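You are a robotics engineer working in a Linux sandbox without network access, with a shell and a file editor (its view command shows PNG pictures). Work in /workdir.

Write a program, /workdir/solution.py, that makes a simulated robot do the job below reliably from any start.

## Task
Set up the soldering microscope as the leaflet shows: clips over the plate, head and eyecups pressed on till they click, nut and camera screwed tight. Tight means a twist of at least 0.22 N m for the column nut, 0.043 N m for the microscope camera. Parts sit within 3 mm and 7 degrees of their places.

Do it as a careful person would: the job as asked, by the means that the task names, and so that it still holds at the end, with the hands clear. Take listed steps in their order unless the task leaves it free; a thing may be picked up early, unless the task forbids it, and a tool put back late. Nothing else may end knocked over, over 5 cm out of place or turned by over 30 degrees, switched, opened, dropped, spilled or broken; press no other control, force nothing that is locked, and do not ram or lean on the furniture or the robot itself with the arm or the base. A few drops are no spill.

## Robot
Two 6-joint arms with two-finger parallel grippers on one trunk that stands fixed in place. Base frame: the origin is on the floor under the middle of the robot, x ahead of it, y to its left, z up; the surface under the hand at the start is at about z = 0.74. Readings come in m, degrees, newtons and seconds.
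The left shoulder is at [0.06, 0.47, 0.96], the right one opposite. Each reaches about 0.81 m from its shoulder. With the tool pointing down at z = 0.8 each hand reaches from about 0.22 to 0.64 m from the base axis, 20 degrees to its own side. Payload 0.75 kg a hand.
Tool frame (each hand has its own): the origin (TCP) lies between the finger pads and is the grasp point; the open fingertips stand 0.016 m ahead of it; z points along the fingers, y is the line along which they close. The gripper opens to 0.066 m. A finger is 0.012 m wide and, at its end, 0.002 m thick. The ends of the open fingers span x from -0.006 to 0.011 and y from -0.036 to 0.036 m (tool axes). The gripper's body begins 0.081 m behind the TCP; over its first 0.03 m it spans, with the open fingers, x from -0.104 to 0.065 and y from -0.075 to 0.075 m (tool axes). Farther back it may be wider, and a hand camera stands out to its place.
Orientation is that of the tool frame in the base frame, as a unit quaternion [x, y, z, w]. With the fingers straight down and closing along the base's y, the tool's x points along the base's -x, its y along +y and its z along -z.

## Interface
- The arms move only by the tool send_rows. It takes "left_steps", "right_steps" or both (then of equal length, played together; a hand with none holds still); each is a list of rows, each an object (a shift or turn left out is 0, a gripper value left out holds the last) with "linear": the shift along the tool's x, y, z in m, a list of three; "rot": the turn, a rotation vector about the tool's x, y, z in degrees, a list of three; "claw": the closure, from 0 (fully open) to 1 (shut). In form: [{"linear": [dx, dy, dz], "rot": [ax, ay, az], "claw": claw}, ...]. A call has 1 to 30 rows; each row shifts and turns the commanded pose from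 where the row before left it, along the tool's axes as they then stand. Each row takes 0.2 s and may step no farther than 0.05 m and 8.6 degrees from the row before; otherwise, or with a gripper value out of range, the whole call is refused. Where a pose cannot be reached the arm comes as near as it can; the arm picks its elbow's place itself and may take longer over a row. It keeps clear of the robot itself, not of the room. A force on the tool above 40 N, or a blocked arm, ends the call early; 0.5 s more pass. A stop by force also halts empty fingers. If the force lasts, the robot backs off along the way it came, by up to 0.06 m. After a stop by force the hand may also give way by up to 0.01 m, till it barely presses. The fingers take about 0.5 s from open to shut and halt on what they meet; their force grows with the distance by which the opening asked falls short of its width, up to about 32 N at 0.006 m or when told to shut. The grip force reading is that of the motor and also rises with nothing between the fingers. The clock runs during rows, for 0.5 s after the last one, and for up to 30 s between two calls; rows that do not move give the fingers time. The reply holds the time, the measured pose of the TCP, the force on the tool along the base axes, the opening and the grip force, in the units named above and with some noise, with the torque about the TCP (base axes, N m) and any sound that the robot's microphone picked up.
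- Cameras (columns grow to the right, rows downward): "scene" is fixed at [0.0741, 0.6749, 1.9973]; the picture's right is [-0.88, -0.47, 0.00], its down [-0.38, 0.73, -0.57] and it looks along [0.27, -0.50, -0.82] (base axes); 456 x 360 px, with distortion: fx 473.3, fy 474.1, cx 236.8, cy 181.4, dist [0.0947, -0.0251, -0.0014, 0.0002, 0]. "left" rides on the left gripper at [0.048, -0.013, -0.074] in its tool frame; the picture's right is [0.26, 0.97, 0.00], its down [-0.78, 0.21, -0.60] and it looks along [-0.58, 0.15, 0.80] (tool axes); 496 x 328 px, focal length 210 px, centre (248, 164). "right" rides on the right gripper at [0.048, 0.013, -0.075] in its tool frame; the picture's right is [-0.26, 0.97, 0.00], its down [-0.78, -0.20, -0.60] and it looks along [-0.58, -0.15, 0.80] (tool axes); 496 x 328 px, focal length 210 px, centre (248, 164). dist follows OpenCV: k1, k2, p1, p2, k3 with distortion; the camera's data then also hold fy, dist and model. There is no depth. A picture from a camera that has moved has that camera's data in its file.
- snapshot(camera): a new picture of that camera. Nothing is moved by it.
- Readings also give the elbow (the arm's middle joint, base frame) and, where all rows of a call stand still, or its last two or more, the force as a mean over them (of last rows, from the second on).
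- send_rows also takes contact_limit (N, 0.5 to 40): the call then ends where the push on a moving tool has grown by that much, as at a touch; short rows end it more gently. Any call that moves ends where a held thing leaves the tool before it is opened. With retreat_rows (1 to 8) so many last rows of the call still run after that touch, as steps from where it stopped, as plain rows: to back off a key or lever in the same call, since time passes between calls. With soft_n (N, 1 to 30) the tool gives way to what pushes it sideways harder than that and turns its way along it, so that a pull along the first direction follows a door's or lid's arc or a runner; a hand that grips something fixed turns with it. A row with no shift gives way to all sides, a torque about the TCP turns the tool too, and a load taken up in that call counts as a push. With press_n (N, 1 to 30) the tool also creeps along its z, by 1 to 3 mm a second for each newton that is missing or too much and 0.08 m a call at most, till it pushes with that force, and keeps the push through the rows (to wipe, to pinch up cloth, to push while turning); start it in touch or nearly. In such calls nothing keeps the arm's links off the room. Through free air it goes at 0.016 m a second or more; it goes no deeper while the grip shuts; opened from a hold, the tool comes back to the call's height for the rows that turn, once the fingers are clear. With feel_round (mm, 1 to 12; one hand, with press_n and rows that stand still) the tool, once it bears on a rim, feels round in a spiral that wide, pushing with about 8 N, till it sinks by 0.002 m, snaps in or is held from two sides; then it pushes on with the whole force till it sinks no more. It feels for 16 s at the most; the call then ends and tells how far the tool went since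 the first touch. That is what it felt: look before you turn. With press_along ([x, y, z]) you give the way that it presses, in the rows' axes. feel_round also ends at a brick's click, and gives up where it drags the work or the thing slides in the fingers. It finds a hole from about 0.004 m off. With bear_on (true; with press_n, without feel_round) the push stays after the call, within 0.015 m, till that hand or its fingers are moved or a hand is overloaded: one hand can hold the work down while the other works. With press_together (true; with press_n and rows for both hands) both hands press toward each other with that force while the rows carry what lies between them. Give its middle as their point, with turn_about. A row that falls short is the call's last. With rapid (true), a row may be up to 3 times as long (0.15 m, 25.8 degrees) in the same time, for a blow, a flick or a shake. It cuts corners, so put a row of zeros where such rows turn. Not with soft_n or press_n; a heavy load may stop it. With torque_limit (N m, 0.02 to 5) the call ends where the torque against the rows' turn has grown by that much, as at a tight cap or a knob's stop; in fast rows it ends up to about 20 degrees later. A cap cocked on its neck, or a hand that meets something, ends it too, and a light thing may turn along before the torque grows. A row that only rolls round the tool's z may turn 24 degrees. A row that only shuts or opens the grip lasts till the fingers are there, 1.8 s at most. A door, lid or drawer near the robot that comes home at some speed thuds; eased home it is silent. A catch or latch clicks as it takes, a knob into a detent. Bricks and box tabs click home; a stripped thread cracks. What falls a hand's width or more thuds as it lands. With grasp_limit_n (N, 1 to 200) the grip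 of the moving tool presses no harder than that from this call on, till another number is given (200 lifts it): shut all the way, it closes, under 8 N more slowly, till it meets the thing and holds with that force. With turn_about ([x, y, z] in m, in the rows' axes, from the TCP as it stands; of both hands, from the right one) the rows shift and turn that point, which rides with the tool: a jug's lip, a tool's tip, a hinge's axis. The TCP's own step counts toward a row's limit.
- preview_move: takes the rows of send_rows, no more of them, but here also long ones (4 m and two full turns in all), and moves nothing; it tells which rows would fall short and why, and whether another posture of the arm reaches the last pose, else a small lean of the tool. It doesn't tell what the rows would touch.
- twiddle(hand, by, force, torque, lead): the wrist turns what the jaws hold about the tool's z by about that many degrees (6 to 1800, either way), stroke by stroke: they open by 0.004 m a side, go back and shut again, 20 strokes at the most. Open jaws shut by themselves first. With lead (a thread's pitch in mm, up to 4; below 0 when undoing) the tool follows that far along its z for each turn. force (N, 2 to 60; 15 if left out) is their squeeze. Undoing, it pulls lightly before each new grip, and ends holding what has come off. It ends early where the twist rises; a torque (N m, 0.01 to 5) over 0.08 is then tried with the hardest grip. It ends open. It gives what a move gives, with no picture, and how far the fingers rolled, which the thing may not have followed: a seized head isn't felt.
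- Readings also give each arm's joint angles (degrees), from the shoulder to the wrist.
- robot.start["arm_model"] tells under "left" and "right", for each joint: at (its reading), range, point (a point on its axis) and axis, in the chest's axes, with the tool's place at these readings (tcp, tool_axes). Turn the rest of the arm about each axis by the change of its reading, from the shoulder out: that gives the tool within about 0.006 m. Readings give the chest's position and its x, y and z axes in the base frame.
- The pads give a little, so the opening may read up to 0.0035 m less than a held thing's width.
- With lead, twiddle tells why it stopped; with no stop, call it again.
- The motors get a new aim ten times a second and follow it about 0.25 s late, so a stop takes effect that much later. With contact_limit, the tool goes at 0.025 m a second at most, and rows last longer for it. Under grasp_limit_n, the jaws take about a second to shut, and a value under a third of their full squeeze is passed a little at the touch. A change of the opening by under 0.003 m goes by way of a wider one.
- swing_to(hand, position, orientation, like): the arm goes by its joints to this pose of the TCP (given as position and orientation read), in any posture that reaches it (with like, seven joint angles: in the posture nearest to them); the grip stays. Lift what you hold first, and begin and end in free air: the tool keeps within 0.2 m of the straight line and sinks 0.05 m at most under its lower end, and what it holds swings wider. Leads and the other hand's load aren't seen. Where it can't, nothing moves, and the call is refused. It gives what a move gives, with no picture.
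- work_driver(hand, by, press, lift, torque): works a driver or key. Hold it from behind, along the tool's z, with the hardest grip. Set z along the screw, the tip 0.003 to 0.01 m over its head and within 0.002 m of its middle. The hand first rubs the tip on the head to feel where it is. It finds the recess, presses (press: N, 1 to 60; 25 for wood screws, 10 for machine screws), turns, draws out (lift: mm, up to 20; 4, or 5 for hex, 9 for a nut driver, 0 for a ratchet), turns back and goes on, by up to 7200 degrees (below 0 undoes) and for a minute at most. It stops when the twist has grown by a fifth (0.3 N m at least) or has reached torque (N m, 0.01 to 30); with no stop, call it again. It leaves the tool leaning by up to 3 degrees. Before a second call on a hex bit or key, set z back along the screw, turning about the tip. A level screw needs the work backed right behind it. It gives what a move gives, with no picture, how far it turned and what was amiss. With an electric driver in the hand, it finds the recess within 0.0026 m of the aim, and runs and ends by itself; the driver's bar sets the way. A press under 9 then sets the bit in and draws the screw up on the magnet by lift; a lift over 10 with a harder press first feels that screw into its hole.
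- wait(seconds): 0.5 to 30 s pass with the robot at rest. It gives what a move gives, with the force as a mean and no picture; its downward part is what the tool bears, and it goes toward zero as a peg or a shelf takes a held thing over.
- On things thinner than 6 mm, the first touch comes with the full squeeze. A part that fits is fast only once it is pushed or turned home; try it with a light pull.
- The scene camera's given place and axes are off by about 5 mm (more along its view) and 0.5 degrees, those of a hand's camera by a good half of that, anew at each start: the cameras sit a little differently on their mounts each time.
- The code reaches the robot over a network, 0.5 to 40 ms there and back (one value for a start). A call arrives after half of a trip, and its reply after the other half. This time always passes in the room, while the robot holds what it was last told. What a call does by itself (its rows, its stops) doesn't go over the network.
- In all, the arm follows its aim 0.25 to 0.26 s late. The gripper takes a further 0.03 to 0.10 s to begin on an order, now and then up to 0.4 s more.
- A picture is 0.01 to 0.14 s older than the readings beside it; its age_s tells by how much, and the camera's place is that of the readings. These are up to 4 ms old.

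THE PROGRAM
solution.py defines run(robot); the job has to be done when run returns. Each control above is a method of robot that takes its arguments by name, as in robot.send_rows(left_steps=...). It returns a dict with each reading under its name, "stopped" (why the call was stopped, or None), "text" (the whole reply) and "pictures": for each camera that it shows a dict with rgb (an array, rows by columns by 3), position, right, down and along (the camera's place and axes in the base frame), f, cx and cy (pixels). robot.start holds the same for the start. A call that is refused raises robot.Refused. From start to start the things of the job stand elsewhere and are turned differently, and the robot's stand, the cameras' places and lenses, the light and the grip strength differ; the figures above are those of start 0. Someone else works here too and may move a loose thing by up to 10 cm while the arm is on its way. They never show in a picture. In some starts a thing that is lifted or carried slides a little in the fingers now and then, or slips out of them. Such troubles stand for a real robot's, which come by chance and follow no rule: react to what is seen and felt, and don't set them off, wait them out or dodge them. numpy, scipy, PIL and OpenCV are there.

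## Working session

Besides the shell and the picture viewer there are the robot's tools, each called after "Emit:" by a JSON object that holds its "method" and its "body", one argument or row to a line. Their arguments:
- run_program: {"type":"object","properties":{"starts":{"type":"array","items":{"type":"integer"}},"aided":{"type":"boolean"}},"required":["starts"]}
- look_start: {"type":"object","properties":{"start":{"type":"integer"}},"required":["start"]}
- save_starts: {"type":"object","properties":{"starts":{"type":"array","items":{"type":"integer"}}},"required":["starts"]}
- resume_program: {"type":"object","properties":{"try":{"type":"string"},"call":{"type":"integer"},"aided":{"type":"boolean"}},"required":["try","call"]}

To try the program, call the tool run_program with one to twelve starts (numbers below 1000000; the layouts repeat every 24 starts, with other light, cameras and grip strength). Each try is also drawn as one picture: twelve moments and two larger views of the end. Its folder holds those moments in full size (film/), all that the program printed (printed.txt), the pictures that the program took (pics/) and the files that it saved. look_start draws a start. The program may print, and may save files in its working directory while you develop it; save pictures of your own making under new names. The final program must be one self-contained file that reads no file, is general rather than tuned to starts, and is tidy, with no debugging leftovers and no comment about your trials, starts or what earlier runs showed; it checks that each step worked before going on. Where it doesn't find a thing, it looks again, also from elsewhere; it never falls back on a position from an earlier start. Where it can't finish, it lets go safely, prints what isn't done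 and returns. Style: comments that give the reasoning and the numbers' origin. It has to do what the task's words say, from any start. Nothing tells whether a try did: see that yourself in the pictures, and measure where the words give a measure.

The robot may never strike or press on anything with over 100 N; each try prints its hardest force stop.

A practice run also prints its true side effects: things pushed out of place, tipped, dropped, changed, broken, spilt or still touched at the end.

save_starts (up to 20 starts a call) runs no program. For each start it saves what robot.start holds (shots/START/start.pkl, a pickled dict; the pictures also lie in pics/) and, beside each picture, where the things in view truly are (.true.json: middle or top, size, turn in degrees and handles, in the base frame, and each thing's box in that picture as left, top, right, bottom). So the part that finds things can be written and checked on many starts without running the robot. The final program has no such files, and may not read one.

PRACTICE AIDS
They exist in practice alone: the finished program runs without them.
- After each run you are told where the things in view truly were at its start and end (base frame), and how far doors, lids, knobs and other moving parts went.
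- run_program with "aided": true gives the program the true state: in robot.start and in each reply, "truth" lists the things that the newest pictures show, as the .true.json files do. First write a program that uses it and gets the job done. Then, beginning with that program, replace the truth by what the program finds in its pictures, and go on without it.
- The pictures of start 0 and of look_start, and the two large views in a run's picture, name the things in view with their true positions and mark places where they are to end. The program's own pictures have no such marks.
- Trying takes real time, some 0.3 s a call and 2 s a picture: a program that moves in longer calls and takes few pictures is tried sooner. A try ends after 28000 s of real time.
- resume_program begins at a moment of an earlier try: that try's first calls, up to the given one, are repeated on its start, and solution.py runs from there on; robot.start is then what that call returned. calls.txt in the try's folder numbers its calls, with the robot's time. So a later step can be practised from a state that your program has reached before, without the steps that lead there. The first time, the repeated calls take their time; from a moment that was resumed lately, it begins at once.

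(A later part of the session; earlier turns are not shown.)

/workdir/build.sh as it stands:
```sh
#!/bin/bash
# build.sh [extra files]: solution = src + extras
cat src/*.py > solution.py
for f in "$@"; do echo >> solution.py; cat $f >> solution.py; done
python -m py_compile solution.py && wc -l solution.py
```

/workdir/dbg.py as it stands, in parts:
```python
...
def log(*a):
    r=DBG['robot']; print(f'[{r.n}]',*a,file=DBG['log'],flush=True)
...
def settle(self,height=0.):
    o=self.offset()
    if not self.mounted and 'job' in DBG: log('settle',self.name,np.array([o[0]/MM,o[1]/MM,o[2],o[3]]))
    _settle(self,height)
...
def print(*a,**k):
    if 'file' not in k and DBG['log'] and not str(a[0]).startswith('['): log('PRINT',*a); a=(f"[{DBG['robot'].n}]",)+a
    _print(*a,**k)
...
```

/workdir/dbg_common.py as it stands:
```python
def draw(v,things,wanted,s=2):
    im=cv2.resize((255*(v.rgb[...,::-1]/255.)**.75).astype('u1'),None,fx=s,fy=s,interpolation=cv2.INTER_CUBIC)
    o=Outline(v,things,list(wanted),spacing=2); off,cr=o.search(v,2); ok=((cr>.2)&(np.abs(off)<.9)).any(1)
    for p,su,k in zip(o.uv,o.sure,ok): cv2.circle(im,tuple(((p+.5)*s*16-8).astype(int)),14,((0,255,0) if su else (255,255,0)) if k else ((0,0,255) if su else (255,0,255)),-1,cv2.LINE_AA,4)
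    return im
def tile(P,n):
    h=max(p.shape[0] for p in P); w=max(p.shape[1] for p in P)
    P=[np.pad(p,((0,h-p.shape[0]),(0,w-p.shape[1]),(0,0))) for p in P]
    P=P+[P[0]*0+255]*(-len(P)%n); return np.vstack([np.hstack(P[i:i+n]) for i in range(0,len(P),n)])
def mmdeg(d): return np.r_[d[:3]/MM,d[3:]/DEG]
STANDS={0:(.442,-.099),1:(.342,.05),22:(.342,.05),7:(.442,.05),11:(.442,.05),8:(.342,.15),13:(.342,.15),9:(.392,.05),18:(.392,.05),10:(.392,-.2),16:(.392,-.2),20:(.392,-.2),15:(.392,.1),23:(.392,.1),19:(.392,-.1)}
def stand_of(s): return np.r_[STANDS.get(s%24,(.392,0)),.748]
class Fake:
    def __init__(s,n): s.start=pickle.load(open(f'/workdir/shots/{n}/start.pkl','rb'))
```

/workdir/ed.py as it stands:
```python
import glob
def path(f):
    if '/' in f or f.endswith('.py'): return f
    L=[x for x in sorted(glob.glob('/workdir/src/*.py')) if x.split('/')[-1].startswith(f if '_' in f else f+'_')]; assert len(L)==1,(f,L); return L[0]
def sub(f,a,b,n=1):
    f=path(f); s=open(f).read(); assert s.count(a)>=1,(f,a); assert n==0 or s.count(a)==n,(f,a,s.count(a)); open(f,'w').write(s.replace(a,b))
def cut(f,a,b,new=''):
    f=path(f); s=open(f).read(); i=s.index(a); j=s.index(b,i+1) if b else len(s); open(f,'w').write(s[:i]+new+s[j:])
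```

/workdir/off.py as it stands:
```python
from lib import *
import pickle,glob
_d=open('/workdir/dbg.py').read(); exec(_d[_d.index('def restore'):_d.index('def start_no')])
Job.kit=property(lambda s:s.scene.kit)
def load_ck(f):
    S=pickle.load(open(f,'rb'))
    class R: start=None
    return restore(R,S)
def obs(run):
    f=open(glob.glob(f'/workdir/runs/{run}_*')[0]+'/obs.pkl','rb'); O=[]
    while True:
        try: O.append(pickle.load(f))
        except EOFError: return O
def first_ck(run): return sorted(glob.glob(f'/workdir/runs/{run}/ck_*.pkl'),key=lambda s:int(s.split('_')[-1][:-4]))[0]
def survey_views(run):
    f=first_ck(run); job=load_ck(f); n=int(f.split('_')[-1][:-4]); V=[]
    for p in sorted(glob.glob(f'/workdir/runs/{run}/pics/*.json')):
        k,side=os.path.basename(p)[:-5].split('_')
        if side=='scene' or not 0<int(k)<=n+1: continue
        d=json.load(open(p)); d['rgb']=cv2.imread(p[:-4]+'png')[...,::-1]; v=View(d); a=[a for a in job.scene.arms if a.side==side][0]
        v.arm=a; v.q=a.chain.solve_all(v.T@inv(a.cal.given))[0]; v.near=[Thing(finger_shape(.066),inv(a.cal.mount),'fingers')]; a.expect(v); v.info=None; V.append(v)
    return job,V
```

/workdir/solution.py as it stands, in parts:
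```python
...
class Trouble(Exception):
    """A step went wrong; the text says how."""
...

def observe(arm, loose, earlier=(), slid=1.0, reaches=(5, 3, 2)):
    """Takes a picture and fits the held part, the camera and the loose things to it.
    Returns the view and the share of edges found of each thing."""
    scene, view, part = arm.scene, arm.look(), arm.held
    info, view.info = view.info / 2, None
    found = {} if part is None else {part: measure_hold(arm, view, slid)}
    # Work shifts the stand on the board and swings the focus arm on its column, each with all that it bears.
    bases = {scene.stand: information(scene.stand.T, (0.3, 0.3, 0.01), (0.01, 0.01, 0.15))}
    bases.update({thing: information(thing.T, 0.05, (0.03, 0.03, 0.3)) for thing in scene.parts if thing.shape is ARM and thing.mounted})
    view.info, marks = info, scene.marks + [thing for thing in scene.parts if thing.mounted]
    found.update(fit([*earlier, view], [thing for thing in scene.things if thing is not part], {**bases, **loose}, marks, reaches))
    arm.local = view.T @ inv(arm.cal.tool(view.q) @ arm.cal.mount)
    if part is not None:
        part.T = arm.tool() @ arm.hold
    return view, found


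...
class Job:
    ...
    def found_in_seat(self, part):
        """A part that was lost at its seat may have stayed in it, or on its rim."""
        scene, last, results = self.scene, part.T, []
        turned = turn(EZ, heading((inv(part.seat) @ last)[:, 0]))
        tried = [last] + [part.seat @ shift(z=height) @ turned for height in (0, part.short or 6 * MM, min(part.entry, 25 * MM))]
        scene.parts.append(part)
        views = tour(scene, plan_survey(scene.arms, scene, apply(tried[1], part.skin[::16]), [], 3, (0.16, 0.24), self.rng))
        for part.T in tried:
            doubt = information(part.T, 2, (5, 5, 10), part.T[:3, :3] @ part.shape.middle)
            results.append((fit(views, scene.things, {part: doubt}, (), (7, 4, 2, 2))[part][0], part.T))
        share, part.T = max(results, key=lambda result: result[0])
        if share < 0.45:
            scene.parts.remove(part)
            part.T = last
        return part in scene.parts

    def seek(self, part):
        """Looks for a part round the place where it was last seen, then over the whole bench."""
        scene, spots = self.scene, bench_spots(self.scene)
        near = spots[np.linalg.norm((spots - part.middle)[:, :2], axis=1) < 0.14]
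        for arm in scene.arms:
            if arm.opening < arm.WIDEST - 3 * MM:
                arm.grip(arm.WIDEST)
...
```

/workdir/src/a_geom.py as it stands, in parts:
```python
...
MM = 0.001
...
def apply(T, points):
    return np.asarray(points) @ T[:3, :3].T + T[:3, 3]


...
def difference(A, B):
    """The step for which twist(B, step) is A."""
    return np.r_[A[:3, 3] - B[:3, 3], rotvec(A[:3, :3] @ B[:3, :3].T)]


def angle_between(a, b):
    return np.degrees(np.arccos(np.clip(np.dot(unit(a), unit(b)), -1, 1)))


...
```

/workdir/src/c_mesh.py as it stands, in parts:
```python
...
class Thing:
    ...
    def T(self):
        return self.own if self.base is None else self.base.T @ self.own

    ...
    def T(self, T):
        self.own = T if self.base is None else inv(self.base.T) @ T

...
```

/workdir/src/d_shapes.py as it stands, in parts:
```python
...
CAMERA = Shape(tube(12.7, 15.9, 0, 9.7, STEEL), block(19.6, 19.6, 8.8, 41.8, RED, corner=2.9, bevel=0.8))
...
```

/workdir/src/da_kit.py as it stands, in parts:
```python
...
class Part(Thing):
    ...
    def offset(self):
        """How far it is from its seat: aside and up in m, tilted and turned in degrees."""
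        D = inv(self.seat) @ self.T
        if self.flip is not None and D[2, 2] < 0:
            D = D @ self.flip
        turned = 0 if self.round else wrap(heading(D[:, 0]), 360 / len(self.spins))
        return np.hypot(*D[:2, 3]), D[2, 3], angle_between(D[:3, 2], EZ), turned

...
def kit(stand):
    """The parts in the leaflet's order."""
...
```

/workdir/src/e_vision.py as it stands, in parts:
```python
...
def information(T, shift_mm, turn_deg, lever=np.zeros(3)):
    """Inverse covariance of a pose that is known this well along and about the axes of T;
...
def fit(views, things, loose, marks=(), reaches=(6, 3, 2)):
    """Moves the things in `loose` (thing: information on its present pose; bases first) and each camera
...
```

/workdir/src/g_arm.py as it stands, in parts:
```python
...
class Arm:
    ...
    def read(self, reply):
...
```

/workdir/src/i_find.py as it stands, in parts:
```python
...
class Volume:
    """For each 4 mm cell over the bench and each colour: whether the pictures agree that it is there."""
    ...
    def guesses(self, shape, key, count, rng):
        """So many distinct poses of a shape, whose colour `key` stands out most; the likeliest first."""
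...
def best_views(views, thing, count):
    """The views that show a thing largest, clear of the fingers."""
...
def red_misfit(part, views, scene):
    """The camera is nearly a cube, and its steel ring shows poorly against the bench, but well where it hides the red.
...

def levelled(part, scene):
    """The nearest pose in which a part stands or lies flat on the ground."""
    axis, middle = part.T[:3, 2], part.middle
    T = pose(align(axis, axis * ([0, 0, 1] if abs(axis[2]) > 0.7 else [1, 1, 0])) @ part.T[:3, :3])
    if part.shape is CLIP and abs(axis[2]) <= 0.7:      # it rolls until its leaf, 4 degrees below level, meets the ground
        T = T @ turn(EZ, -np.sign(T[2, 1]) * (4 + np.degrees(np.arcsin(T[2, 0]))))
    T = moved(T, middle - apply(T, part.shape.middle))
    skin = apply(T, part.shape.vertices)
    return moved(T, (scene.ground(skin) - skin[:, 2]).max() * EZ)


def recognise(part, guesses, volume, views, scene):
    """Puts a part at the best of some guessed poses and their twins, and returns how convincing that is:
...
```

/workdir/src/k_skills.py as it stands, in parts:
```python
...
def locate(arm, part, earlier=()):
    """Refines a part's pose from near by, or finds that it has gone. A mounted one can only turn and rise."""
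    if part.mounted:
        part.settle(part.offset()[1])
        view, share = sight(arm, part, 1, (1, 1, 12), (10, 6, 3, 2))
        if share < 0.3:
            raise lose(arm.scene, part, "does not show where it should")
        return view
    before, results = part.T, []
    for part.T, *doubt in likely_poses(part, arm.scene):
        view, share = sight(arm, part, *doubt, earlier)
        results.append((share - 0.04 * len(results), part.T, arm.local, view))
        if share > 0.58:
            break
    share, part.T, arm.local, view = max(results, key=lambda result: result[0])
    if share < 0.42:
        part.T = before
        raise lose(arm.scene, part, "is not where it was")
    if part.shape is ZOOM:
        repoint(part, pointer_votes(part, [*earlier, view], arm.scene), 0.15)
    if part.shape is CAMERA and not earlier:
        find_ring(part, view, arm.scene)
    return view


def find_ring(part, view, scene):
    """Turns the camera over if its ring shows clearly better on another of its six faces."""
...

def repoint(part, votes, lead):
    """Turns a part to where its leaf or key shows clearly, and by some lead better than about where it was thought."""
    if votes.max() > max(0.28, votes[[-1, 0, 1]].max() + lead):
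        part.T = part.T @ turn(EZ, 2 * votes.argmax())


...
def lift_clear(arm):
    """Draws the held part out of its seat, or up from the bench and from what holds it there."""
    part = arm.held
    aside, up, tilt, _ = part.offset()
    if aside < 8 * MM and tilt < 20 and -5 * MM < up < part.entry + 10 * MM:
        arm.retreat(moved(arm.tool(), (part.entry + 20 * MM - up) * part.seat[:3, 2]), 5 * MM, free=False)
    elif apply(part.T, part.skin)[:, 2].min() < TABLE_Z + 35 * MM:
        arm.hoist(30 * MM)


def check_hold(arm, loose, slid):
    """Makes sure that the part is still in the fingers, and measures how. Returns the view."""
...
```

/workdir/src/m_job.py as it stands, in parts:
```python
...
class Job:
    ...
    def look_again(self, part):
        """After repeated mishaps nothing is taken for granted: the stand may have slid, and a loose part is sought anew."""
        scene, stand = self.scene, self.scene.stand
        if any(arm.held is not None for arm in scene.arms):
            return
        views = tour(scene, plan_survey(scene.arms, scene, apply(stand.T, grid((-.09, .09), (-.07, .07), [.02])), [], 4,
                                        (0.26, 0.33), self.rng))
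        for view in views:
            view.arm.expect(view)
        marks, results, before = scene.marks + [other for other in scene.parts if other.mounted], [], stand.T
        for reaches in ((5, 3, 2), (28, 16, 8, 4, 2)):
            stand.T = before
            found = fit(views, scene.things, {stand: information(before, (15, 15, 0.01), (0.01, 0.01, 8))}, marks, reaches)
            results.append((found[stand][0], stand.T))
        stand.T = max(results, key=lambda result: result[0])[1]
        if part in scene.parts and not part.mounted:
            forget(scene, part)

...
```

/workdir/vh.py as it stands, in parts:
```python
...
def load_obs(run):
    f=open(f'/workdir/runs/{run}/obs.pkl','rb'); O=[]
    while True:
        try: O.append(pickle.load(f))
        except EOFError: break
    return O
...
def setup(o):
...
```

```bash
cd /workdir && cat > e.py <<'E'
from ed import *
cut('k_sk','''        find_ring(part, view, arm.scene)''','''def repoint''','''        info, view.info = view.info, None
        find_ring(part, [view], arm.scene)
        view.info = info
    return view


''')
sub('i_f','''def levelled(part, scene):''','''def find_ring(part, views, scene):
    """Turns the camera over if its ring shows clearly better on another of its six faces."""
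    results = []
    for part.T in [part.T, *part.T @ part.twins]:
        doubt = information(np.eye(4), 2, 3, part.T[:3, :3] @ part.shape.middle)
        share = fit(views, scene.things, {part: doubt}, (), (7, 4, 2, 2))[part][0]
        results.append((share - 2 * red_misfit(part, views, scene) - 0.12 * bool(results), part.T))
    part.T = max(results, key=lambda result: result[0])[1]


def levelled(part, scene):''')
sub('m_job','''        aside, up, tilt, _ = part.offset()
        if share < 0.45 or part.shape is CAMERA and red_misfit(part, views, scene) > 0.25:
            scene.parts.remove(part)
            part.T = last
        elif part.tight and aside < 2.5 * MM and tilt < 5 and -2 * MM < up < part.short + 2.5 * MM:
            part.settle(up)                     # its thread may have caught, so it is not lifted again
        return part in scene.parts
''','''        if share < 0.45:
            scene.parts.remove(part)
            part.T = last
            return False
        if part.shape is CAMERA:
            find_ring(part, views, scene)
        aside, up, tilt, _ = part.offset()
        if part.tight and aside < 2.5 * MM and tilt < 5 and -2 * MM < up < part.short + 2.5 * MM:
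            part.settle(up)                     # its thread may have caught, so it is not lifted again
        return True
''')
E
python e.py && ./build.sh && cat lib.py | head -30; grep -n "def tour" -A32 src/h_sur*; cat > t71.py <<'E'
from off import *
for run in sorted(sum([glob.glob('runs/'+a+'*') for a in sys.argv[1:]],[])):
    run=run[5:]; job,V=survey_views(run); sc=job.scene; p=job.kit[15]; T0=p.T.copy(); sc.parts.remove(p)
    vol=Volume(sc,V); s=recognise(p,vol.guesses(p.shape,p.key,10,job.rng),vol,V,sc)
    print(run,f'{s:.2f} up {T0[2,2]:.1f} axis change {angle_between(T0[:3,2],p.T[:3,2]):.0f} shift {np.linalg.norm(apply(T0,p.shape.middle)-p.middle)/MM:.1f} misfit {red_misfit(p,best_views(V,p,6),sc):.2f}',flush=True)
E
export OMP_NUM_THREADS=1 OPENBLAS_NUM_THREADS=1; (python t71.py 059 053 > /tmp/a.txt 2>&1 &  python t71.py 057 054 > /tmp/b.txt 2>&1; wait); cat /tmp/a.txt /tmp/b.txt
```

```text
2859 solution.py
import glob,pickle,sys,json,os
for f in sorted(glob.glob('/workdir/src/*.py')): exec(compile(open(f).read(),f,'exec'))
np.set_printoptions(precision=2,suppress=True,linewidth=200)
exec(open('/workdir/dbg_common.py').read())
126:def tour(scene, planned):
127-    """Takes a picture from each planned posture."""
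128-    views = []
129-    for arm in sorted(scene.arms, key=lambda arm: arm.parked):
130-        for k, posture in enumerate(in_turn([q for owner, q in planned if owner is arm], arm.q)):
131-            try:
132-                scene.use(arm).travel(posture, anchored=k == 0)
133-            except NoWay:
134-                continue
135-            views.append(arm.look())
136-            orient(views[-1], scene)
137-    for view in views:
138-        view.arm.expect(view)
139-        view.info = None
140-    return views
141-
142-
143-def find_trunk(views, scene):
144-    """The scene's axes are those in which the scene camera has placed the board, some 20 mm off the base's.
145-    The arms' feet and then the beam's edges tell where the trunk stands in them."""
146-    scene.trunk.T = pose(None, scene.chest + np.mean([arm.cal.values[:3] for arm in scene.arms], 0))
147-    fit(views, scene.things, {scene.trunk: information(scene.trunk.T, (8, 0.1, 1), (0.01, 0.01, 0.5))}, (), (12, 8, 4, 2))
148-
149-
150-def bench_spots(scene):
151-    spots = apply(scene.board.T, grid(np.arange(*WORK_X, .045)[:-1] + .03, np.arange(*WORK_Y, .045)[:-2] + .05, [0.02]))
152-    near = np.min([np.linalg.norm(spots - arm.chain.shoulder, axis=1) for arm in scene.arms], 0) < 0.74
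153-    return spots[near & (scene.clearance(spots[:, None] + 0.08 * EZ, 0.04, [scene.stand] + scene.parts) > 0)]
154-
155-
156-def overview(robot, scene):
157-    """Places board and leaflet by the scene camera, with the arms in other postures until the board shows.
158-    A board that is in sight shows a third of its edges at least, one fitted to an arm half of that."""
053_start11 0.00 up 1.0 axis change 0 shift 0.0 misfit 0.00
053_start14 0.00 up 1.0 axis change 0 shift 0.0 misfit 0.00
053_start5 0.00 up 1.0 axis change 0 shift 0.0 misfit 0.00
053_start6 0.00 up 1.0 axis change 0 shift 0.0 misfit 0.00
059_start50 0.85 up 1.0 axis change 5 shift 0.5 misfit 0.12
059_start52 0.78 up -0.0 axis change 180 shift 8.9 misfit 0.25
059_start55 1.01 up 1.0 axis change 0 shift 2.1 misfit 0.06
059_start56 0.87 up 1.0 axis change 0 shift 2.1 misfit 0.11
059_start58 1.07 up 1.0 axis change 1 shift 1.0 misfit 0.07
059_start59 0.98 up 1.0 axis change 1 shift 1.9 misfit 0.13
059_start60 0.97 up 1.0 axis change 0 shift 1.7 misfit 0.11
059_start61 0.77 up 1.0 axis change 0 shift 0.2 misfit 0.16
059_start62 0.94 up 1.0 axis change 0 shift 0.8 misfit 0.10
059_start63 0.92 up 1.0 axis change 1 shift 0.9 misfit 0.10
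059_start64 0.96 up 1.0 axis change 0 shift 2.0 misfit 0.10
059_start65 1.04 up 1.0 axis change 1 shift 1.4 misfit 0.08
054_start24 0.89 up 1.0 axis change 0 shift 1.5 misfit 0.13
054_start27 1.09 up 1.0 axis change 0 shift 1.2 misfit 0.05
054_start29 0.81 up 1.0 axis change 0 shift 1.2 misfit 0.10
054_start37 0.84 up 1.0 axis change 1 shift 1.3 misfit 0.12
054_start42 0.81 up -0.0 axis change 0 shift 0.4 misfit 0.26
054_start43 0.80 up 1.0 axis change 0 shift 1.5 misfit 0.14
054_start46 0.98 up 1.0 axis change 1 shift 0.8 misfit 0.07
054_start47 1.10 up 1.0 axis change 0 shift 0.4 misfit 0.06
057_start26 1.06 up 1.0 axis change 1 shift 1.1 misfit 0.11
057_start28 0.93 up 0.0 axis change 0 shift 1.2 misfit 0.19
057_start31 0.93 up 1.0 axis change 0 shift 2.1 misfit 0.07
057_start32 0.82 up 1.0 axis change 0 shift 1.4 misfit 0.18
057_start33 1.03 up 1.0 axis change 0 shift 1.4 misfit 0.10
057_start34 0.94 up 1.0 axis change 1 shift 1.3 misfit 0.07
057_start39 0.93 up 1.0 axis change 1 shift 1.2 misfit 0.14
057_start40 0.95 up 1.0 axis change 0 shift 1.7 misfit 0.09
057_start41 1.10 up 1.0 axis change 0 shift 0.2 misfit 0.07
057_start44 0.97 up 1.0 axis change 4 shift 4.0 misfit 0.13
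057_start45 0.95 up 1.0 axis change 0 shift 2.3 misfit 0.07
057_start70 1.00 up 1.0 axis change 1 shift 1.2 misfit 0.05
```

```bash
cd /workdir && ls runs/053_start5/pics 2>/dev/null | wc -l; df -h . | tail -1; grep "look local" runs/059_start61/log.txt | awk -F'[][]' '$2>=234 && $2<=400' | sed 's/look local \[[^]]*\]//' | cut -c1-60 | tr '\n' ';' | cut -c1-2500; grep "PRINT\|PLAN" runs/059_start61/log.txt | sed -n 5,22p | cut -c1-140
```

```text
0
/dev/vda        252G  9.5G   72G  12% /
[234]  stand [0.7 0.3 0. ] 0.92 | held 0.61/67 d[-3.8  0.4 -;[236]  stand [ 0.4  0.5 -0. ] 0.07 | held 0.81/74 d[-0.1  0.;[241]  stand [ 0.1  1.1 -0.1] 0.16 | held 0.69/74 d[-0.1  0.;[246]  stand [-0.   1.9 -0.1] 0.18 | held 0.66/75 d[-0.1  0.;[251]  stand [-0.2  2.4 -0.1] 0.21 | held 0.75/74 d[-0.1 -0.;[255]  stand [-0.   3.1 -0.1] 0.22 | held 0.80/81 d[ 0.1  0.;[260]  stand [-0.1  3.1 -0.2] 0.23 | held 0.71/60 d[ 1.3 -0.;[262]  stand [-0.1  3.2 -0.4] 0.22 | held 0.63/63 d[ 0.  -0.;[264]  stand [-0.1  3.3 -0.4] 0.25 | held 0.69/59 d[ 0.  -0.;[268]  stand [-0.1  3.5 -0.5] 0.29 | stage clip 0.32/121 d[ ;[269]  stand [-0.1  3.9 -0.4] 0.27 | stage clip 0.55/121 d[-;[295]  stand [-0.1  3.9 -0.4] 0.00 | stage clip 0.68/139 d[-;[297]  stand [-0.1  3.9 -0.4] 0.00 | stage clip 0.62/305 d[-;[306]  stand [-0.1  3.8 -0.5] 0.32 | held 0.75/55 d[-0.8 -0.;[310]  stand [-0.1  3.9 -0.5] 0.31 | held 0.62/65 d[ 0.6  0.;[312]  stand [ 0.   4.  -0.6] 0.26 | held 0.58/63 d[-0.   0.;[317]  stand [ 0.4  4.  -0.8] 0.46 | held 0.63/68 d[-0.6 -0.;[322]  stand [ 0.8  4.2 -1. ] 0.24 | held 0.74/69 d[-1.1  0.;[327]  stand [ 0.6  4.1 -1.4] 0.51 | held 0.51/67 d[-1.9 -1.;[329]  stand [ 0.5  3.8 -1.9] 0.55 | held 0.62/73 d[-0.3  1.;[333]  stand [ 0.6  4.1 -2.1] 0.48 | held 0.30/120 d[ 0.   0;[335]  stand [ 1.1  4.2 -2.1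] 0.47 | held 0.32/122 d[0.2 0.2;[338]  stand [ 1.3  4.4 -2.2] 0.44 | held 0.66/133 d[  0.4  ;[342]  stand [ 1.7  4.5 -2.3] 0.49 | stage clip 0.56/132 d[ ;[343]  stand [ 2.9  4.3 -2.4] 0.50 | stage clip 0.38/123 d[-;[368]  stand [ 2.9  4.5 -2.4] 0.22 | stage clip 0.84/131 d[-;[370]  stand [ 2.8  4.8 -3.6] 0.46 | stage clip 0.82/282 d[ ;[377]  stand [ 2.7  5.  -3.8] 0.46 | held 0.60/19 d[-0.6  0.;[380]  stand [ 2.8  5.  -3.8] 0.77 | held 0.54/19 d[-0.3  0.;[382]  stand [ 2.8  5.  -3.8] 0.65 | held 0.52/19 d[-0.   0.;[384]  stand [ 2.8  5.1 -3.8] 0.64 | held 0.55/16 d[-0.1  0.;[388]  stand [ 4.1  4.9 -4. ] 0.67 | stage clip 0.84/107 d[-;[392]  stand [ 5.1  5.  -4.1] 0.49 | stage clip 0.72/127 d[-;[394]  stand [ 6.4  5.1 -4.7] 0.74 | stage clip 0.71/277 d[ ;
[189] PLAN stage clip left cost 0.1 lean 0 rank 0 final True 1s
[194] PRINT Trying again: the stage clip lies otherwise than it seemed to.
[194] PLAN stage clip left cost 2.2 lean -10 rank 0 final True 2s
[228] PRINT Trying again: the stage clip sticks.
[253] PRINT Trying again: the left arm was stopped: stopped in row 7 (left hand): the arm was blocked (hand on something outside); the comma
[292] PLAN stage clip left cost 8.0 lean 60 rank 0 final False 7s
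[327] PRINT Trying again: the stage clip sticks.
[365] PLAN stage clip left cost 5.0 lean 90 rank 1 final False 6s
[388] PLAN stage clip left cost 5.1 lean 60 rank 0 final False 3s
[416] PRINT Trying again: the stage clip sticks.
[454] PLAN stage clip left cost 5.5 lean -120 rank 1 final False 5s
[476] PLAN stage clip left cost 5.7 lean -45 rank 0 final False 4s
[501] PLAN stage clip left cost 0.1 lean 0 rank 0 final True 1s
[530] PLAN stage clip left cost 6.1 lean 50 rank 0 final True 0s
[562] PLAN long spacer left cost 4.0 lean -20 rank 0 final True 0s
[591] PLAN focus arm left cost 0.0 lean 0 rank 0 final True 0s
[616] PLAN red collar left cost 0.8 lean 0 rank 1 final True 0s
[642] PLAN column nut left cost 0.0 lean 0 rank 0 final True 0s
```

```bash
cd /workdir && cat > t72.py <<'E'
import sys,re
A=sys.argv[1:]; sys.argv=sys.argv[:1]
src=open('vh.py').read(); __name__='x'; exec(src)
for run in sorted(sum([glob.glob('runs/'+a+'*') for a in A],[])):
    run=run[5:]; low={int(m[1]) for m in re.finditer(r'^\[(\d+)\] look local \[[^]]*\] stand \[[^]]*\] ([\d.]+)',open(f'runs/{run}/log.txt').read(),re.M) if 0.01<float(m[2])<0.4}
    out=[]
    for o in load_obs(run):
        if o['n'] not in low: continue
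        v,h=setup(o); th=[t for t in sc.things if t is not h]; marks=sc.marks+[p for p in sc.parts if p.mounted]; st=sc.stand; T0=st.T.copy()
        s0,c0=fit([v],th,{st:information(T0,(.3,.3,.01),(.01,.01,.15))},marks,(2,))[st]
        if c0<100: continue
        s,c=fit([v],th,{st:information(T0,(15,15,.01),(.01,.01,8))},marks,(28,16,8,4,2))[st]
        d=mmdeg(difference(st.T,T0))[[0,1,5]]
        out.append(f"{o['n']}:{s0:.2f}/{c0}>{s:.2f}"+(f'{d.round(1)}' if s>s0+.2 else ''))
    print(run,len(out),*[x for x in out if '[' in x],flush=True)
E
export OMP_NUM_THREADS=1 OPENBLAS_NUM_THREADS=1; (python t72.py 059 > /tmp/a.txt 2>&1 &  python t72.py 057 054 > /tmp/b.txt 2>&1; wait); cat /tmp/a.txt /tmp/b.txt | cut -c1-900
```

```text
059_start50 0
059_start52 0
059_start55 0
059_start56 0
059_start58 0
059_start59 0
059_start60 0
059_start61 15 236:0.09/333>0.90[ 7.3  7.5 -4.8] 241:0.16/376>0.91[ 8.5  5.9 -4.8] 246:0.19/411>0.91[ 8.9  4.9 -4.8] 251:0.20/362>0.91[ 9.3  4.4 -4.8] 255:0.23/410>0.91[ 9.2  3.4 -4.9] 260:0.24/413>0.78[ 9.4  2.7 -4.7] 262:0.23/354>0.74[10.2  2.4 -4.7] 264:0.26/291>0.74[ 0.3  3.1 -4.7] 268:0.28/292>0.74[ 9.   2.4 -4.6] 269:0.29/314>0.75[ 8.9  2.  -4.6] 306:0.39/269>0.64[ 6.8  1.3 -5.6] 310:0.31/502>0.90[ 9.4  1.2 -4.6] 312:0.26/595>0.89[ 9.4  1.  -4.4] 322:0.25/607>0.87[ 8.3  1.4 -4.1] 368:0.21/337>0.82[ 6.3  0.6 -2.7]
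059_start62 0
059_start63 0
059_start64 0
059_start65 0
054_start24 0
054_start27 0
054_start29 1
054_start37 0
054_start42 0
054_start43 0
054_start46 0
054_start47 0
057_start26 0
057_start28 0
057_start31 0
057_start32 0
057_start33 0
057_start34 0
057_start39 0
057_start40 0
057_start41 0
057_start44 0
057_start45 0
057_start70 0
```

```bash
cd /workdir && cat > e.py <<'E'
from ed import *
sub('k_sk','''def observe(arm, loose, earlier=(), slid=1.0, reaches=(5, 3, 2)):''','''def find_stand(scene, views, things):
    """The stand is loose on the board. Seeks it where it was and farther off, and returns by how much it shows better there."""
    stand, before, results = scene.stand, scene.stand.T, []
    marks, doubt = scene.marks + [part for part in scene.parts if part.mounted], information(before, (15, 15, 0.01), (0.01, 0.01, 8))
    for reaches in ((5, 3, 2), (28, 16, 8, 4, 2)):
        stand.T = before
        results.append((fit(views, things, {stand: doubt}, marks, reaches)[stand][0], stand.T))
    stand.T = max(results, key=lambda result: result[0])[1]
    return max(share for share, _ in results)


def observe(arm, loose, earlier=(), slid=1.0, reaches=(5, 3, 2)):''')
sub('k_sk','''and returns by how much it shows better there."""''','''and returns the share of its edges then found."""''')
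sub('k_sk','''    found.update(fit([*earlier, view], [thing for thing in scene.things if thing is not part], {**bases, **loose}, marks, reaches))
''','''    things = [thing for thing in scene.things if thing is not part]
    found.update(fit([*earlier, view], things, {**bases, **loose}, marks, reaches))
    share, count = found[scene.stand]
    if count > 100 and share < 0.35 and find_stand(scene, [view], things) > share + 0.25:
        raise Trouble("the stand has slid")
''')
cut('m_job','''        marks, results, before = scene.marks''','''        if part in scene.parts and not part.mounted:''','''        find_stand(scene, views, scene.things)
''')
E
python e.py && ./build.sh && python -m pyflakes solution.py; grep -n "def look_again" -A16 src/m_job.py; cat src/a_geom.py | sed -n 30,110p
```

```text
2869 solution.py
142:    def look_again(self, part):
143-        """After repeated mishaps nothing is taken for granted: the stand may have slid, and a loose part is sought anew."""
144-        scene, stand = self.scene, self.scene.stand
145-        if any(arm.held is not None for arm in scene.arms):
146-            return
147-        views = tour(scene, plan_survey(scene.arms, scene, apply(stand.T, grid((-.09, .09), (-.07, .07), [.02])), [], 4,
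148-                                        (0.26, 0.33), self.rng))
149-        for view in views:
150-            view.arm.expect(view)
151-        find_stand(scene, views, scene.things)
152-        if part in scene.parts and not part.mounted:
153-            forget(scene, part)
154-
155-    def pursue(self, part, plan, steps):
156-        """Works on a part for so many steps at most. Each mishap is followed by a fresh start from what is seen."""
157-        shunned, mishaps = [], 0
158-        while steps > 0:

def pose(R=None, p=(0, 0, 0)):
    T = np.eye(4)
    if R is not None:
        T[:3, :3] = R
    T[:3, 3] = p
    return T


def shift(x=0.0, y=0.0, z=0.0):
    return pose(None, (x, y, z))


def turn(axis, degrees):
    return pose(rot(np.asarray(axis, float) * degrees * DEG))


def inv(T):
    return pose(T[:3, :3].T, -T[:3, :3].T @ T[:3, 3])


def apply(T, points):
    return np.asarray(points) @ T[:3, :3].T + T[:3, 3]


def moved(T, by):
    """T carried along a vector of the outer frame."""
    return pose(T[:3, :3], T[:3, 3] + by)


def twist(T, step):
    """T shifted by step[:3] and turned about its own origin by step[3:], both in outer axes."""
    return pose(rot(step[3:]) @ T[:3, :3], T[:3, 3] + step[:3])


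def difference(A, B):
    """The step for which twist(B, step) is A."""
    return np.r_[A[:3, 3] - B[:3, 3], rotvec(A[:3, :3] @ B[:3, :3].T)]


def angle_between(a, b):
    return np.degrees(np.arccos(np.clip(np.dot(unit(a), unit(b)), -1, 1)))


def wrap(degrees, period=360.0):
    return (degrees + period / 2) % period - period / 2


def align(a, b):
    """The least rotation that takes direction a to direction b."""
    a, b = unit(a), unit(b)
    axis = np.cross(a, b)
    if np.linalg.norm(axis) < 1e-9:
        axis = np.cross(a, EX if abs(a[0]) < 0.9 else EY)
    return rot(unit(axis) * np.arccos(np.clip(a @ b, -1, 1)))


def heading(v):
    return np.degrees(np.arctan2(v[1], v[0]))



def poses(R, p):
    """Many poses from rotations (..., 3, 3) and places (..., 3)."""
    T = np.zeros(np.broadcast_shapes(np.shape(R)[:-2], np.shape(p)[:-1]) + (4, 4))
    T[..., :3, :3], T[..., :3, 3], T[..., 3, 3] = R, p, 1
    return T


def turns(axis, degrees):
    return poses(Rotation.from_rotvec(np.outer(degrees, axis), degrees=True).as_matrix(), np.zeros(3))


def carry(T, points):
    """Points (p, 3) under each of many poses (n, 4, 4): (n, p, 3)."""
    return points @ T[:, :3, :3].transpose(0, 2, 1) + T[:, None, :3, 3]


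def grid(*lines):
    return np.array(list(itertools.product(*lines)), float)
python3.13: No module named pyflakes
```

```bash
cd /workdir && cat src/c_mesh.py; sed -n 1,120p src/e_v*; cat build.sh; head -30 solution.py
```

```text
# ---------------------------------------------------------------- shapes

# Colours as the hand cameras show a face that looks up, and a fourth number that is 1
# for bare metal and glass, whose brightness depends on what they mirror.
WHITE, GREY, TABLE_BLUE = (212, 209, 200, 0), (150, 148, 142, 0), (91, 115, 134, 0)
BLACK, HOLE, BROWN, FINGER = (52, 52, 52, 0), (75, 73, 70, 0), (70, 52, 36, 0), (30, 30, 30, 0)
RED, YELLOW, GREEN = (190, 42, 34, 0), (220, 170, 40, 0), (52, 118, 68, 0)
BLUE, NAVY = (48, 108, 168, 0), (42, 92, 175, 0)
STEEL, GLASS = (170, 168, 165, 1), (62, 66, 72, 1)


class Solid:
    """A skin over a stack of outlines (rings, points, 3), given in mm. The stack runs outward along
    the underside, up the outside and inward over the top; each ring colours the band after it."""

    def __init__(self, rings, colours, is_round=False, at=None):
        at = np.eye(4) if at is None else at
        rings = np.asarray(rings, float) * MM
        m, n = rings.shape[:2]
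        index = np.arange(m * n).reshape(m, n)
        beside = np.roll(index, -1, 1)
        self.vertices = apply(at, rings.reshape(-1, 3))
        self.quads = np.stack([index[:-1], beside[:-1], beside[1:], index[1:]], -1).reshape(-1, 4)
        self.colours = np.repeat(np.array(colours[:m - 1], float), n, 0)
        face = index[:-1]
        along = np.stack([index[:-1], index[1:], face, np.roll(face, 1, 1)], -1)
        around = np.stack([index[:-1], beside[:-1], face, np.roll(face, 1, 0)], -1)
        closed = np.allclose(rings[0], rings[-1])
        self.edges = np.vstack([along.reshape(-1, 4), around[0 if closed else 1:].reshape(-1, 4)])
        low, high = rings.min((0, 1)), rings.max((0, 1))
        self.hull = (at @ pose(None, (low + high) / 2), (high - low) / 2, is_round)


def lathe(profile, at=None, sides=40):
    """A turned solid from (radius, height, colour) rows."""
    a = np.arange(sides) * 2 * np.pi / sides
    return Solid([np.c_[r * np.cos(a), r * np.sin(a), np.full(sides, z)] for r, z, _ in profile],
                 [row[-1] for row in profile], True, at)


def prism(profile, at=None):
    """A solid of rectangular section from (half x, half y, corner radius, height, colour) rows."""
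    arc = np.linspace(0, 90, 5) if any(row[2] for row in profile) else np.zeros(1)
    a = (np.arange(4)[:, None] * 90 + arc).ravel() * DEG
    sx, sy = np.repeat([1, -1, -1, 1], len(arc)), np.repeat([1, 1, -1, -1], len(arc))
    return Solid([np.c_[sx * (x - c) + c * np.cos(a), sy * (y - c) + c * np.sin(a), np.full(len(a), z)]
                  for x, y, c, z, _ in profile], [row[-1] for row in profile], False, at)


def at(x=0.0, y=0.0, z=0.0):
    """A shift given in mm."""
    return shift(x * MM, y * MM, z * MM)


def block(x, y, low, high, colour, where=None, corner=0.0, bevel=0.0):
    """A box of half sizes x and y, its upper edges bevelled."""
    top = [(x - bevel, y - bevel, max(corner - bevel, 0), high, colour)] if bevel else []
    return prism([(0, 0, 0, low, colour), (x, y, corner, low, colour), (x, y, corner, high - bevel, colour)]
                 + top + [(0, 0, 0, high, colour)], where)


def rod(radius, low, high, colour, where=None, bevel=0.0, sides=40):
    top = [(radius - bevel, high, colour)] if bevel else []
    return lathe([(0, low, colour), (radius, low, colour), (radius, high - bevel, colour)]
                 + top + [(0, high, colour)], where, sides)


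def tube(inner, outer, low, high, colour, where=None, lead=0.0):
    """A round tube, its bore widened at the top by a lead-in."""
    mouth = [(inner + lead, high, colour)] if lead else []
    return lathe([(inner, low, colour), (outer, low, colour), (outer, high, colour)]
                 + mouth + [(inner, high - lead, colour), (inner, low, colour)], where)


def sleeve(inner, outer, high, colour, corner, bevel, lead, where=None):
    """A square tube with rounded outer edges and a lead-in at both ends."""
    rows = [(inner + lead, 0.1, 0), (outer - bevel, corner - bevel, 0), (outer, corner, bevel),
            (outer, corner, high - bevel), (outer - bevel, corner - bevel, high), (inner + lead, 0.1, high),
            (inner, 0.1, high - lead), (inner, 0.1, lead), (inner + lead, 0.1, 0)]
    return prism([(half, half, c, z, colour) for half, c, z in rows], where)


class Shape:
    """Several solids as one mesh, with the edges that a picture can show."""

    def __init__(self, *solids):
        first_vertex = np.cumsum([0] + [len(s.vertices) for s in solids])
        first_face = np.cumsum([0] + [len(s.quads) for s in solids])
        self.vertices = np.vstack([s.vertices for s in solids])
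        self.quads = np.vstack([s.quads + v for s, v in zip(solids, first_vertex)])
        self.colours = np.vstack([s.colours for s in solids])
        self.hulls = [s.hull for s in solids]
        self.owners = np.repeat(np.arange(len(solids)), np.diff(first_face))
        corners = self.vertices[self.quads]
        doubled = np.cross(corners[:, 2] - corners[:, 0], corners[:, 3] - corners[:, 1])
        self.areas = np.linalg.norm(doubled, axis=1) / 2
        self.normals = doubled / (2 * self.areas[:, None] + 1e-20)
        edges = np.vstack([s.edges + [v, v, f, f] for s, v, f in zip(solids, first_vertex, first_face)])
        # Edges are cut into pieces of 8 mm at most, so that those outside a picture drop out.
        cuts = np.ceil(np.linalg.norm(self.vertices[edges[:, 0]] - self.vertices[edges[:, 1]], axis=1) / (8 * MM))
        owner, count = spread(cuts.astype(int))
        self.edges = edges[owner]
        self.spans = np.c_[count, count + 1] / cuts[owner, None]
        a, b = self.edges[:, 2], self.edges[:, 3]
        self.sharp = (((self.normals[a] * self.normals[b]).sum(1) < np.cos(32 * DEG))
                      | (self.colours[a] != self.colours[b]).any(1))
        self.middle = (self.vertices.min(0) + self.vertices.max(0)) / 2
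        self.radius = np.linalg.norm(self.vertices - self.middle, axis=1).max()
        self.half = self.vertices.max(0) - self.middle

    def surface(self, count):
        """About so many points spread evenly over the outer skin, with their faces."""
        rng = np.random.default_rng(0)
        faces = np.searchsorted(np.cumsum(self.areas), (np.arange(3 * count) + 0.5) / (3 * count) * self.areas.sum())
        c, (u, v) = self.vertices[self.quads[faces]], rng.random((2, len(faces), 1))
        points = (c[:, 0] * (1 - u) + c[:, 1] * u) * (1 - v) + (c[:, 3] * (1 - u) + c[:, 2] * u) * v
        buried = self.distances(points + 0.2 * MM * self.normals[faces]) < 0
        buried[self.owners[faces], np.arange(len(faces))] = False
        outer = np.flatnonzero(~buried.any(0))
        chosen = outer[np.linspace(0, len(outer) - 1, count).astype(int)]
        return points[chosen], faces[chosen]

    def distances(self, points):
        """Distance from points (own axes) to the box or cylinder around each solid; below 0 inside."""
        out = []
        for T, half, is_round in self.hulls:
            p = np.abs((points - T[:3, 3]) @ T[:3, :3])
            d = np.c_[np.hypot(p[:, 0], p[:, 1]) - half[0], p[:, 2] - half[2]] if is_round else p - half
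            out.append(np.linalg.norm(np.maximum(d, 0), axis=1) + np.minimum(d.max(1), 0))
        return np.array(out)

    def distance(self, points):
        return self.distances(points).min(0)


def spread(counts):
    """For items that each repeat so many times: the item and the running number of each repeat."""
    owner = np.repeat(np.arange(len(counts)), counts)
    return owner, np.arange(len(owner)) - np.repeat(np.cumsum(counts) - counts, counts)


class Thing:
    """A shape at a pose. One that is fastened to a base goes along with it."""

    def __init__(self, shape, T, name=""):
        self.shape, self.name, self.base, self.T = shape, name, None, T

    @property
    def T(self):
        return self.own if self.base is None else self.base.T @ self.own

    @T.setter
    def T(self, T):
        self.own = T if self.base is None else inv(self.base.T) @ T

    def fasten(self, base):
        self.base, self.T = base, self.T

    @property
    def middle(self):
        return apply(self.T, self.shape.middle)

    def bounds(self):
        half = np.abs(self.T[:3, :3]) @ self.shape.half
        return self.middle - half, self.middle + half

# ---------------------------------------------------------------- fitting shapes to pictures

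class View:
    """A picture without distortion and the camera's pose. `near` holds what rides with the
    camera (fingers, a held part), at poses in the camera's axes."""

    def __init__(self, picture):
        self.f = float(picture["f"])
        self.centre = np.array([picture["cx"], picture["cy"]], float) - 0.5   # pixel middles at whole numbers
        rgb = np.ascontiguousarray(picture["rgb"])
        if picture.get("dist") is not None:
            K = np.array([[self.f, 0, self.centre[0]], [0, self.f, self.centre[1]], [0, 0, 1]])
            lens = K.copy()
            lens[1, 1] = picture.get("fy", self.f)
            rgb = cv2.undistort(rgb, lens, np.array(picture["dist"], float), None, K)
        self.rgb = rgb
        self.size = np.array(rgb.shape[1::-1])
        axes = np.array([picture["right"], picture["down"], picture["along"]], float).T
        self.T = pose(Rotation.from_matrix(axes).as_matrix(), picture["position"])
        self.near, self.prior, self.info = [], self.T.copy(), None

    def smooth(self, sigma):
        return cv2.GaussianBlur(self.rgb.astype(np.float32), (0, 0), sigma)

    def pixels(self, local):
        return local[..., :2] / np.maximum(local[..., 2:], 1e-4) * self.f + self.centre

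    def project(self, points):
        return self.pixels(apply(inv(self.T), points))

    def rays(self, uv):
        return np.concatenate([(uv - self.centre) / self.f, np.ones(uv.shape[:-1] + (1,))], -1)

    def inside(self, uv, border=2):
        return ((uv >= border) & (uv <= self.size - 1 - border)).all(-1)

    def placed(self, things):
        """Each thing in sight, with its pose in the camera's axes."""
        back = inv(self.T)
        listed = [(t, back @ t.T) for t in things if t not in self.near] + [(t, t.T) for t in self.near]
        cone = np.arctan(np.linalg.norm(self.size) / 2 / self.f)
        middles = np.array([apply(M, t.shape.middle) for t, M in listed]).reshape(-1, 3)
        off = np.hypot(middles[:, 0], middles[:, 1]) * np.cos(cone) - middles[:, 2] * np.sin(cone)
        return [pair for pair, o in zip(listed, off) if o < pair[0].shape.radius]


def lookup(image, uv):
    flat = uv.reshape(-1, 2).astype(np.float32)
    width = 1024                                # remap takes no more than 32767 rows or columns
    grid = np.resize(flat, (len(flat) // width + 1, width, 2)) if len(flat) else np.zeros((1, 1, 2), np.float32)
    out = cv2.remap(image, grid, None, cv2.INTER_LINEAR, borderMode=cv2.BORDER_REPLICATE)
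    return out.reshape((-1,) + image.shape[2:])[:len(flat)].reshape(uv.shape[:-1] + image.shape[2:])


def shade(colours, upward):
    """The room's light comes from above: sides show about 0.7 of a top's brightness."""
    lit = np.array(colours, float)
    lit[..., :3] *= (0.68 + np.where(upward > 0, 0.32, 0.2) * upward)[..., None]
    return lit


def cast(view, placed, uv):
    """What each pixel should show: depth, shaded colour and the index into `placed` (-1: nothing known)."""
    depth, colour, which = np.full(len(uv), np.inf), np.zeros((len(uv), 4)), np.full(len(uv), -1)
    if not len(uv) or not placed:
        return depth, colour, which
    low, high = uv.min(0), uv.max(0)
    gathered = []
    for k, (thing, M) in enumerate(placed):
        shape = thing.shape
        middle = apply(M, shape.middle)
        if middle[2] > 1.5 * shape.radius:
            span = 2 * view.f * shape.radius / (middle[2] - shape.radius)
            if (view.pixels(middle) + span < low).any() or (view.pixels(middle) - span > high).any():
                continue
        normals, vertices = shape.normals @ M[:3, :3].T, apply(M, shape.vertices)
        front = (normals * vertices[shape.quads[:, 0]]).sum(1) < 0
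        gathered.append((vertices[shape.quads[front]], normals[front], shape.colours[front], np.full(front.sum(), k)))
    if not gathered:
        return depth, colour, which
    corners, normals, colours, owner = (np.concatenate(part) for part in zip(*gathered))
    # Faces and pixels meet in cells of 4 px, so that each face is tried on few pixels only.
    flat = view.pixels(corners)
    first = np.floor((np.maximum(flat.min(1), low) - low) / 4).astype(int)
    last = np.floor((np.minimum(flat.max(1), high) - low) / 4).astype(int)
    cell = ((uv - low) // 4).astype(int)
    columns, rows = cell.max(0) + 1
    key = cell[:, 1] * columns + cell[:, 0]
    order = np.argsort(key)
    starts = np.searchsorted(key[order], np.arange(columns * rows + 1))
    usable = (last >= first).all(1) & (corners[..., 2].max(1) > 0.005)
    face, row = spread(np.where(usable, last[:, 1] - first[:, 1] + 1, 0))
    begin = starts[(first[face, 1] + row) * columns + first[face, 0]]
    run, step = spread(starts[(first[face, 1] + row) * columns + last[face, 0] + 1] - begin)
    face, pixel = face[run], order[begin[run] + step]
    rays, sides = view.rays(uv), np.cross(corners, np.roll(corners, -1, 1))
    for side in range(4):
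        within = np.einsum("ij,ij->i", sides[face, side], rays[pixel]) <= 1e-14
        face, pixel = face[within], pixel[within]
    far = (normals * corners[:, 0]).sum(1)[face] / (np.einsum("ij,ij->i", normals[face], rays[pixel]) - 1e-15)
    order = np.argsort(-far)
    order = order[far[order] > 0]
    face, pixel = face[order], pixel[order]
    depth[pixel], which[pixel] = far[order], owner[face]
    colour[pixel] = shade(colours[face], normals[face] @ view.T[2, :3])
    return depth, colour, which


class Outline:
    """Points on the visible edges of some things, with the step in colour expected across each."""

    def __init__(self, view, things, wanted, spacing=2.5, most=450):
        placed = view.placed(things)
        parts = [(np.zeros((0, 3)), np.zeros((0, 3)), np.zeros(0, int), np.zeros(0, int))]
        for k, (thing, M) in enumerate(placed):
            if thing in wanted:
                points, tangents = self.along_edges(view, thing.shape, M, spacing, most)
                parts.append((points, tangents, np.full(len(points), k), np.full(len(points), wanted.index(thing))))
        points, tangents, own, owner = (np.concatenate(part) for part in zip(*parts))
#!/bin/bash
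# build.sh [extra files]: solution = src + extras
cat src/*.py > solution.py
for f in "$@"; do echo >> solution.py; cat $f >> solution.py; done
python -m py_compile solution.py && wc -l solution.py
import functools
import itertools

import cv2
import numpy as np
from scipy.ndimage import map_coordinates
from scipy.sparse.csgraph import dijkstra
from scipy.spatial.transform import Rotation

MM = 0.001
DEG = np.pi / 180
EX, EY, EZ = np.eye(3)


# ---------------------------------------------------------------- rigid motions

def unit(v):
    v = np.asarray(v, float)
    return v / (np.linalg.norm(v, axis=-1, keepdims=True) + 1e-12)


def rot(vec):
    """Rotation matrix of a rotation vector in radians."""
    return cv2.Rodrigues(np.asarray(vec, float).reshape(3, 1))[0]


def rotvec(R):
    return Rotation.from_matrix(R).as_rotvec()
```

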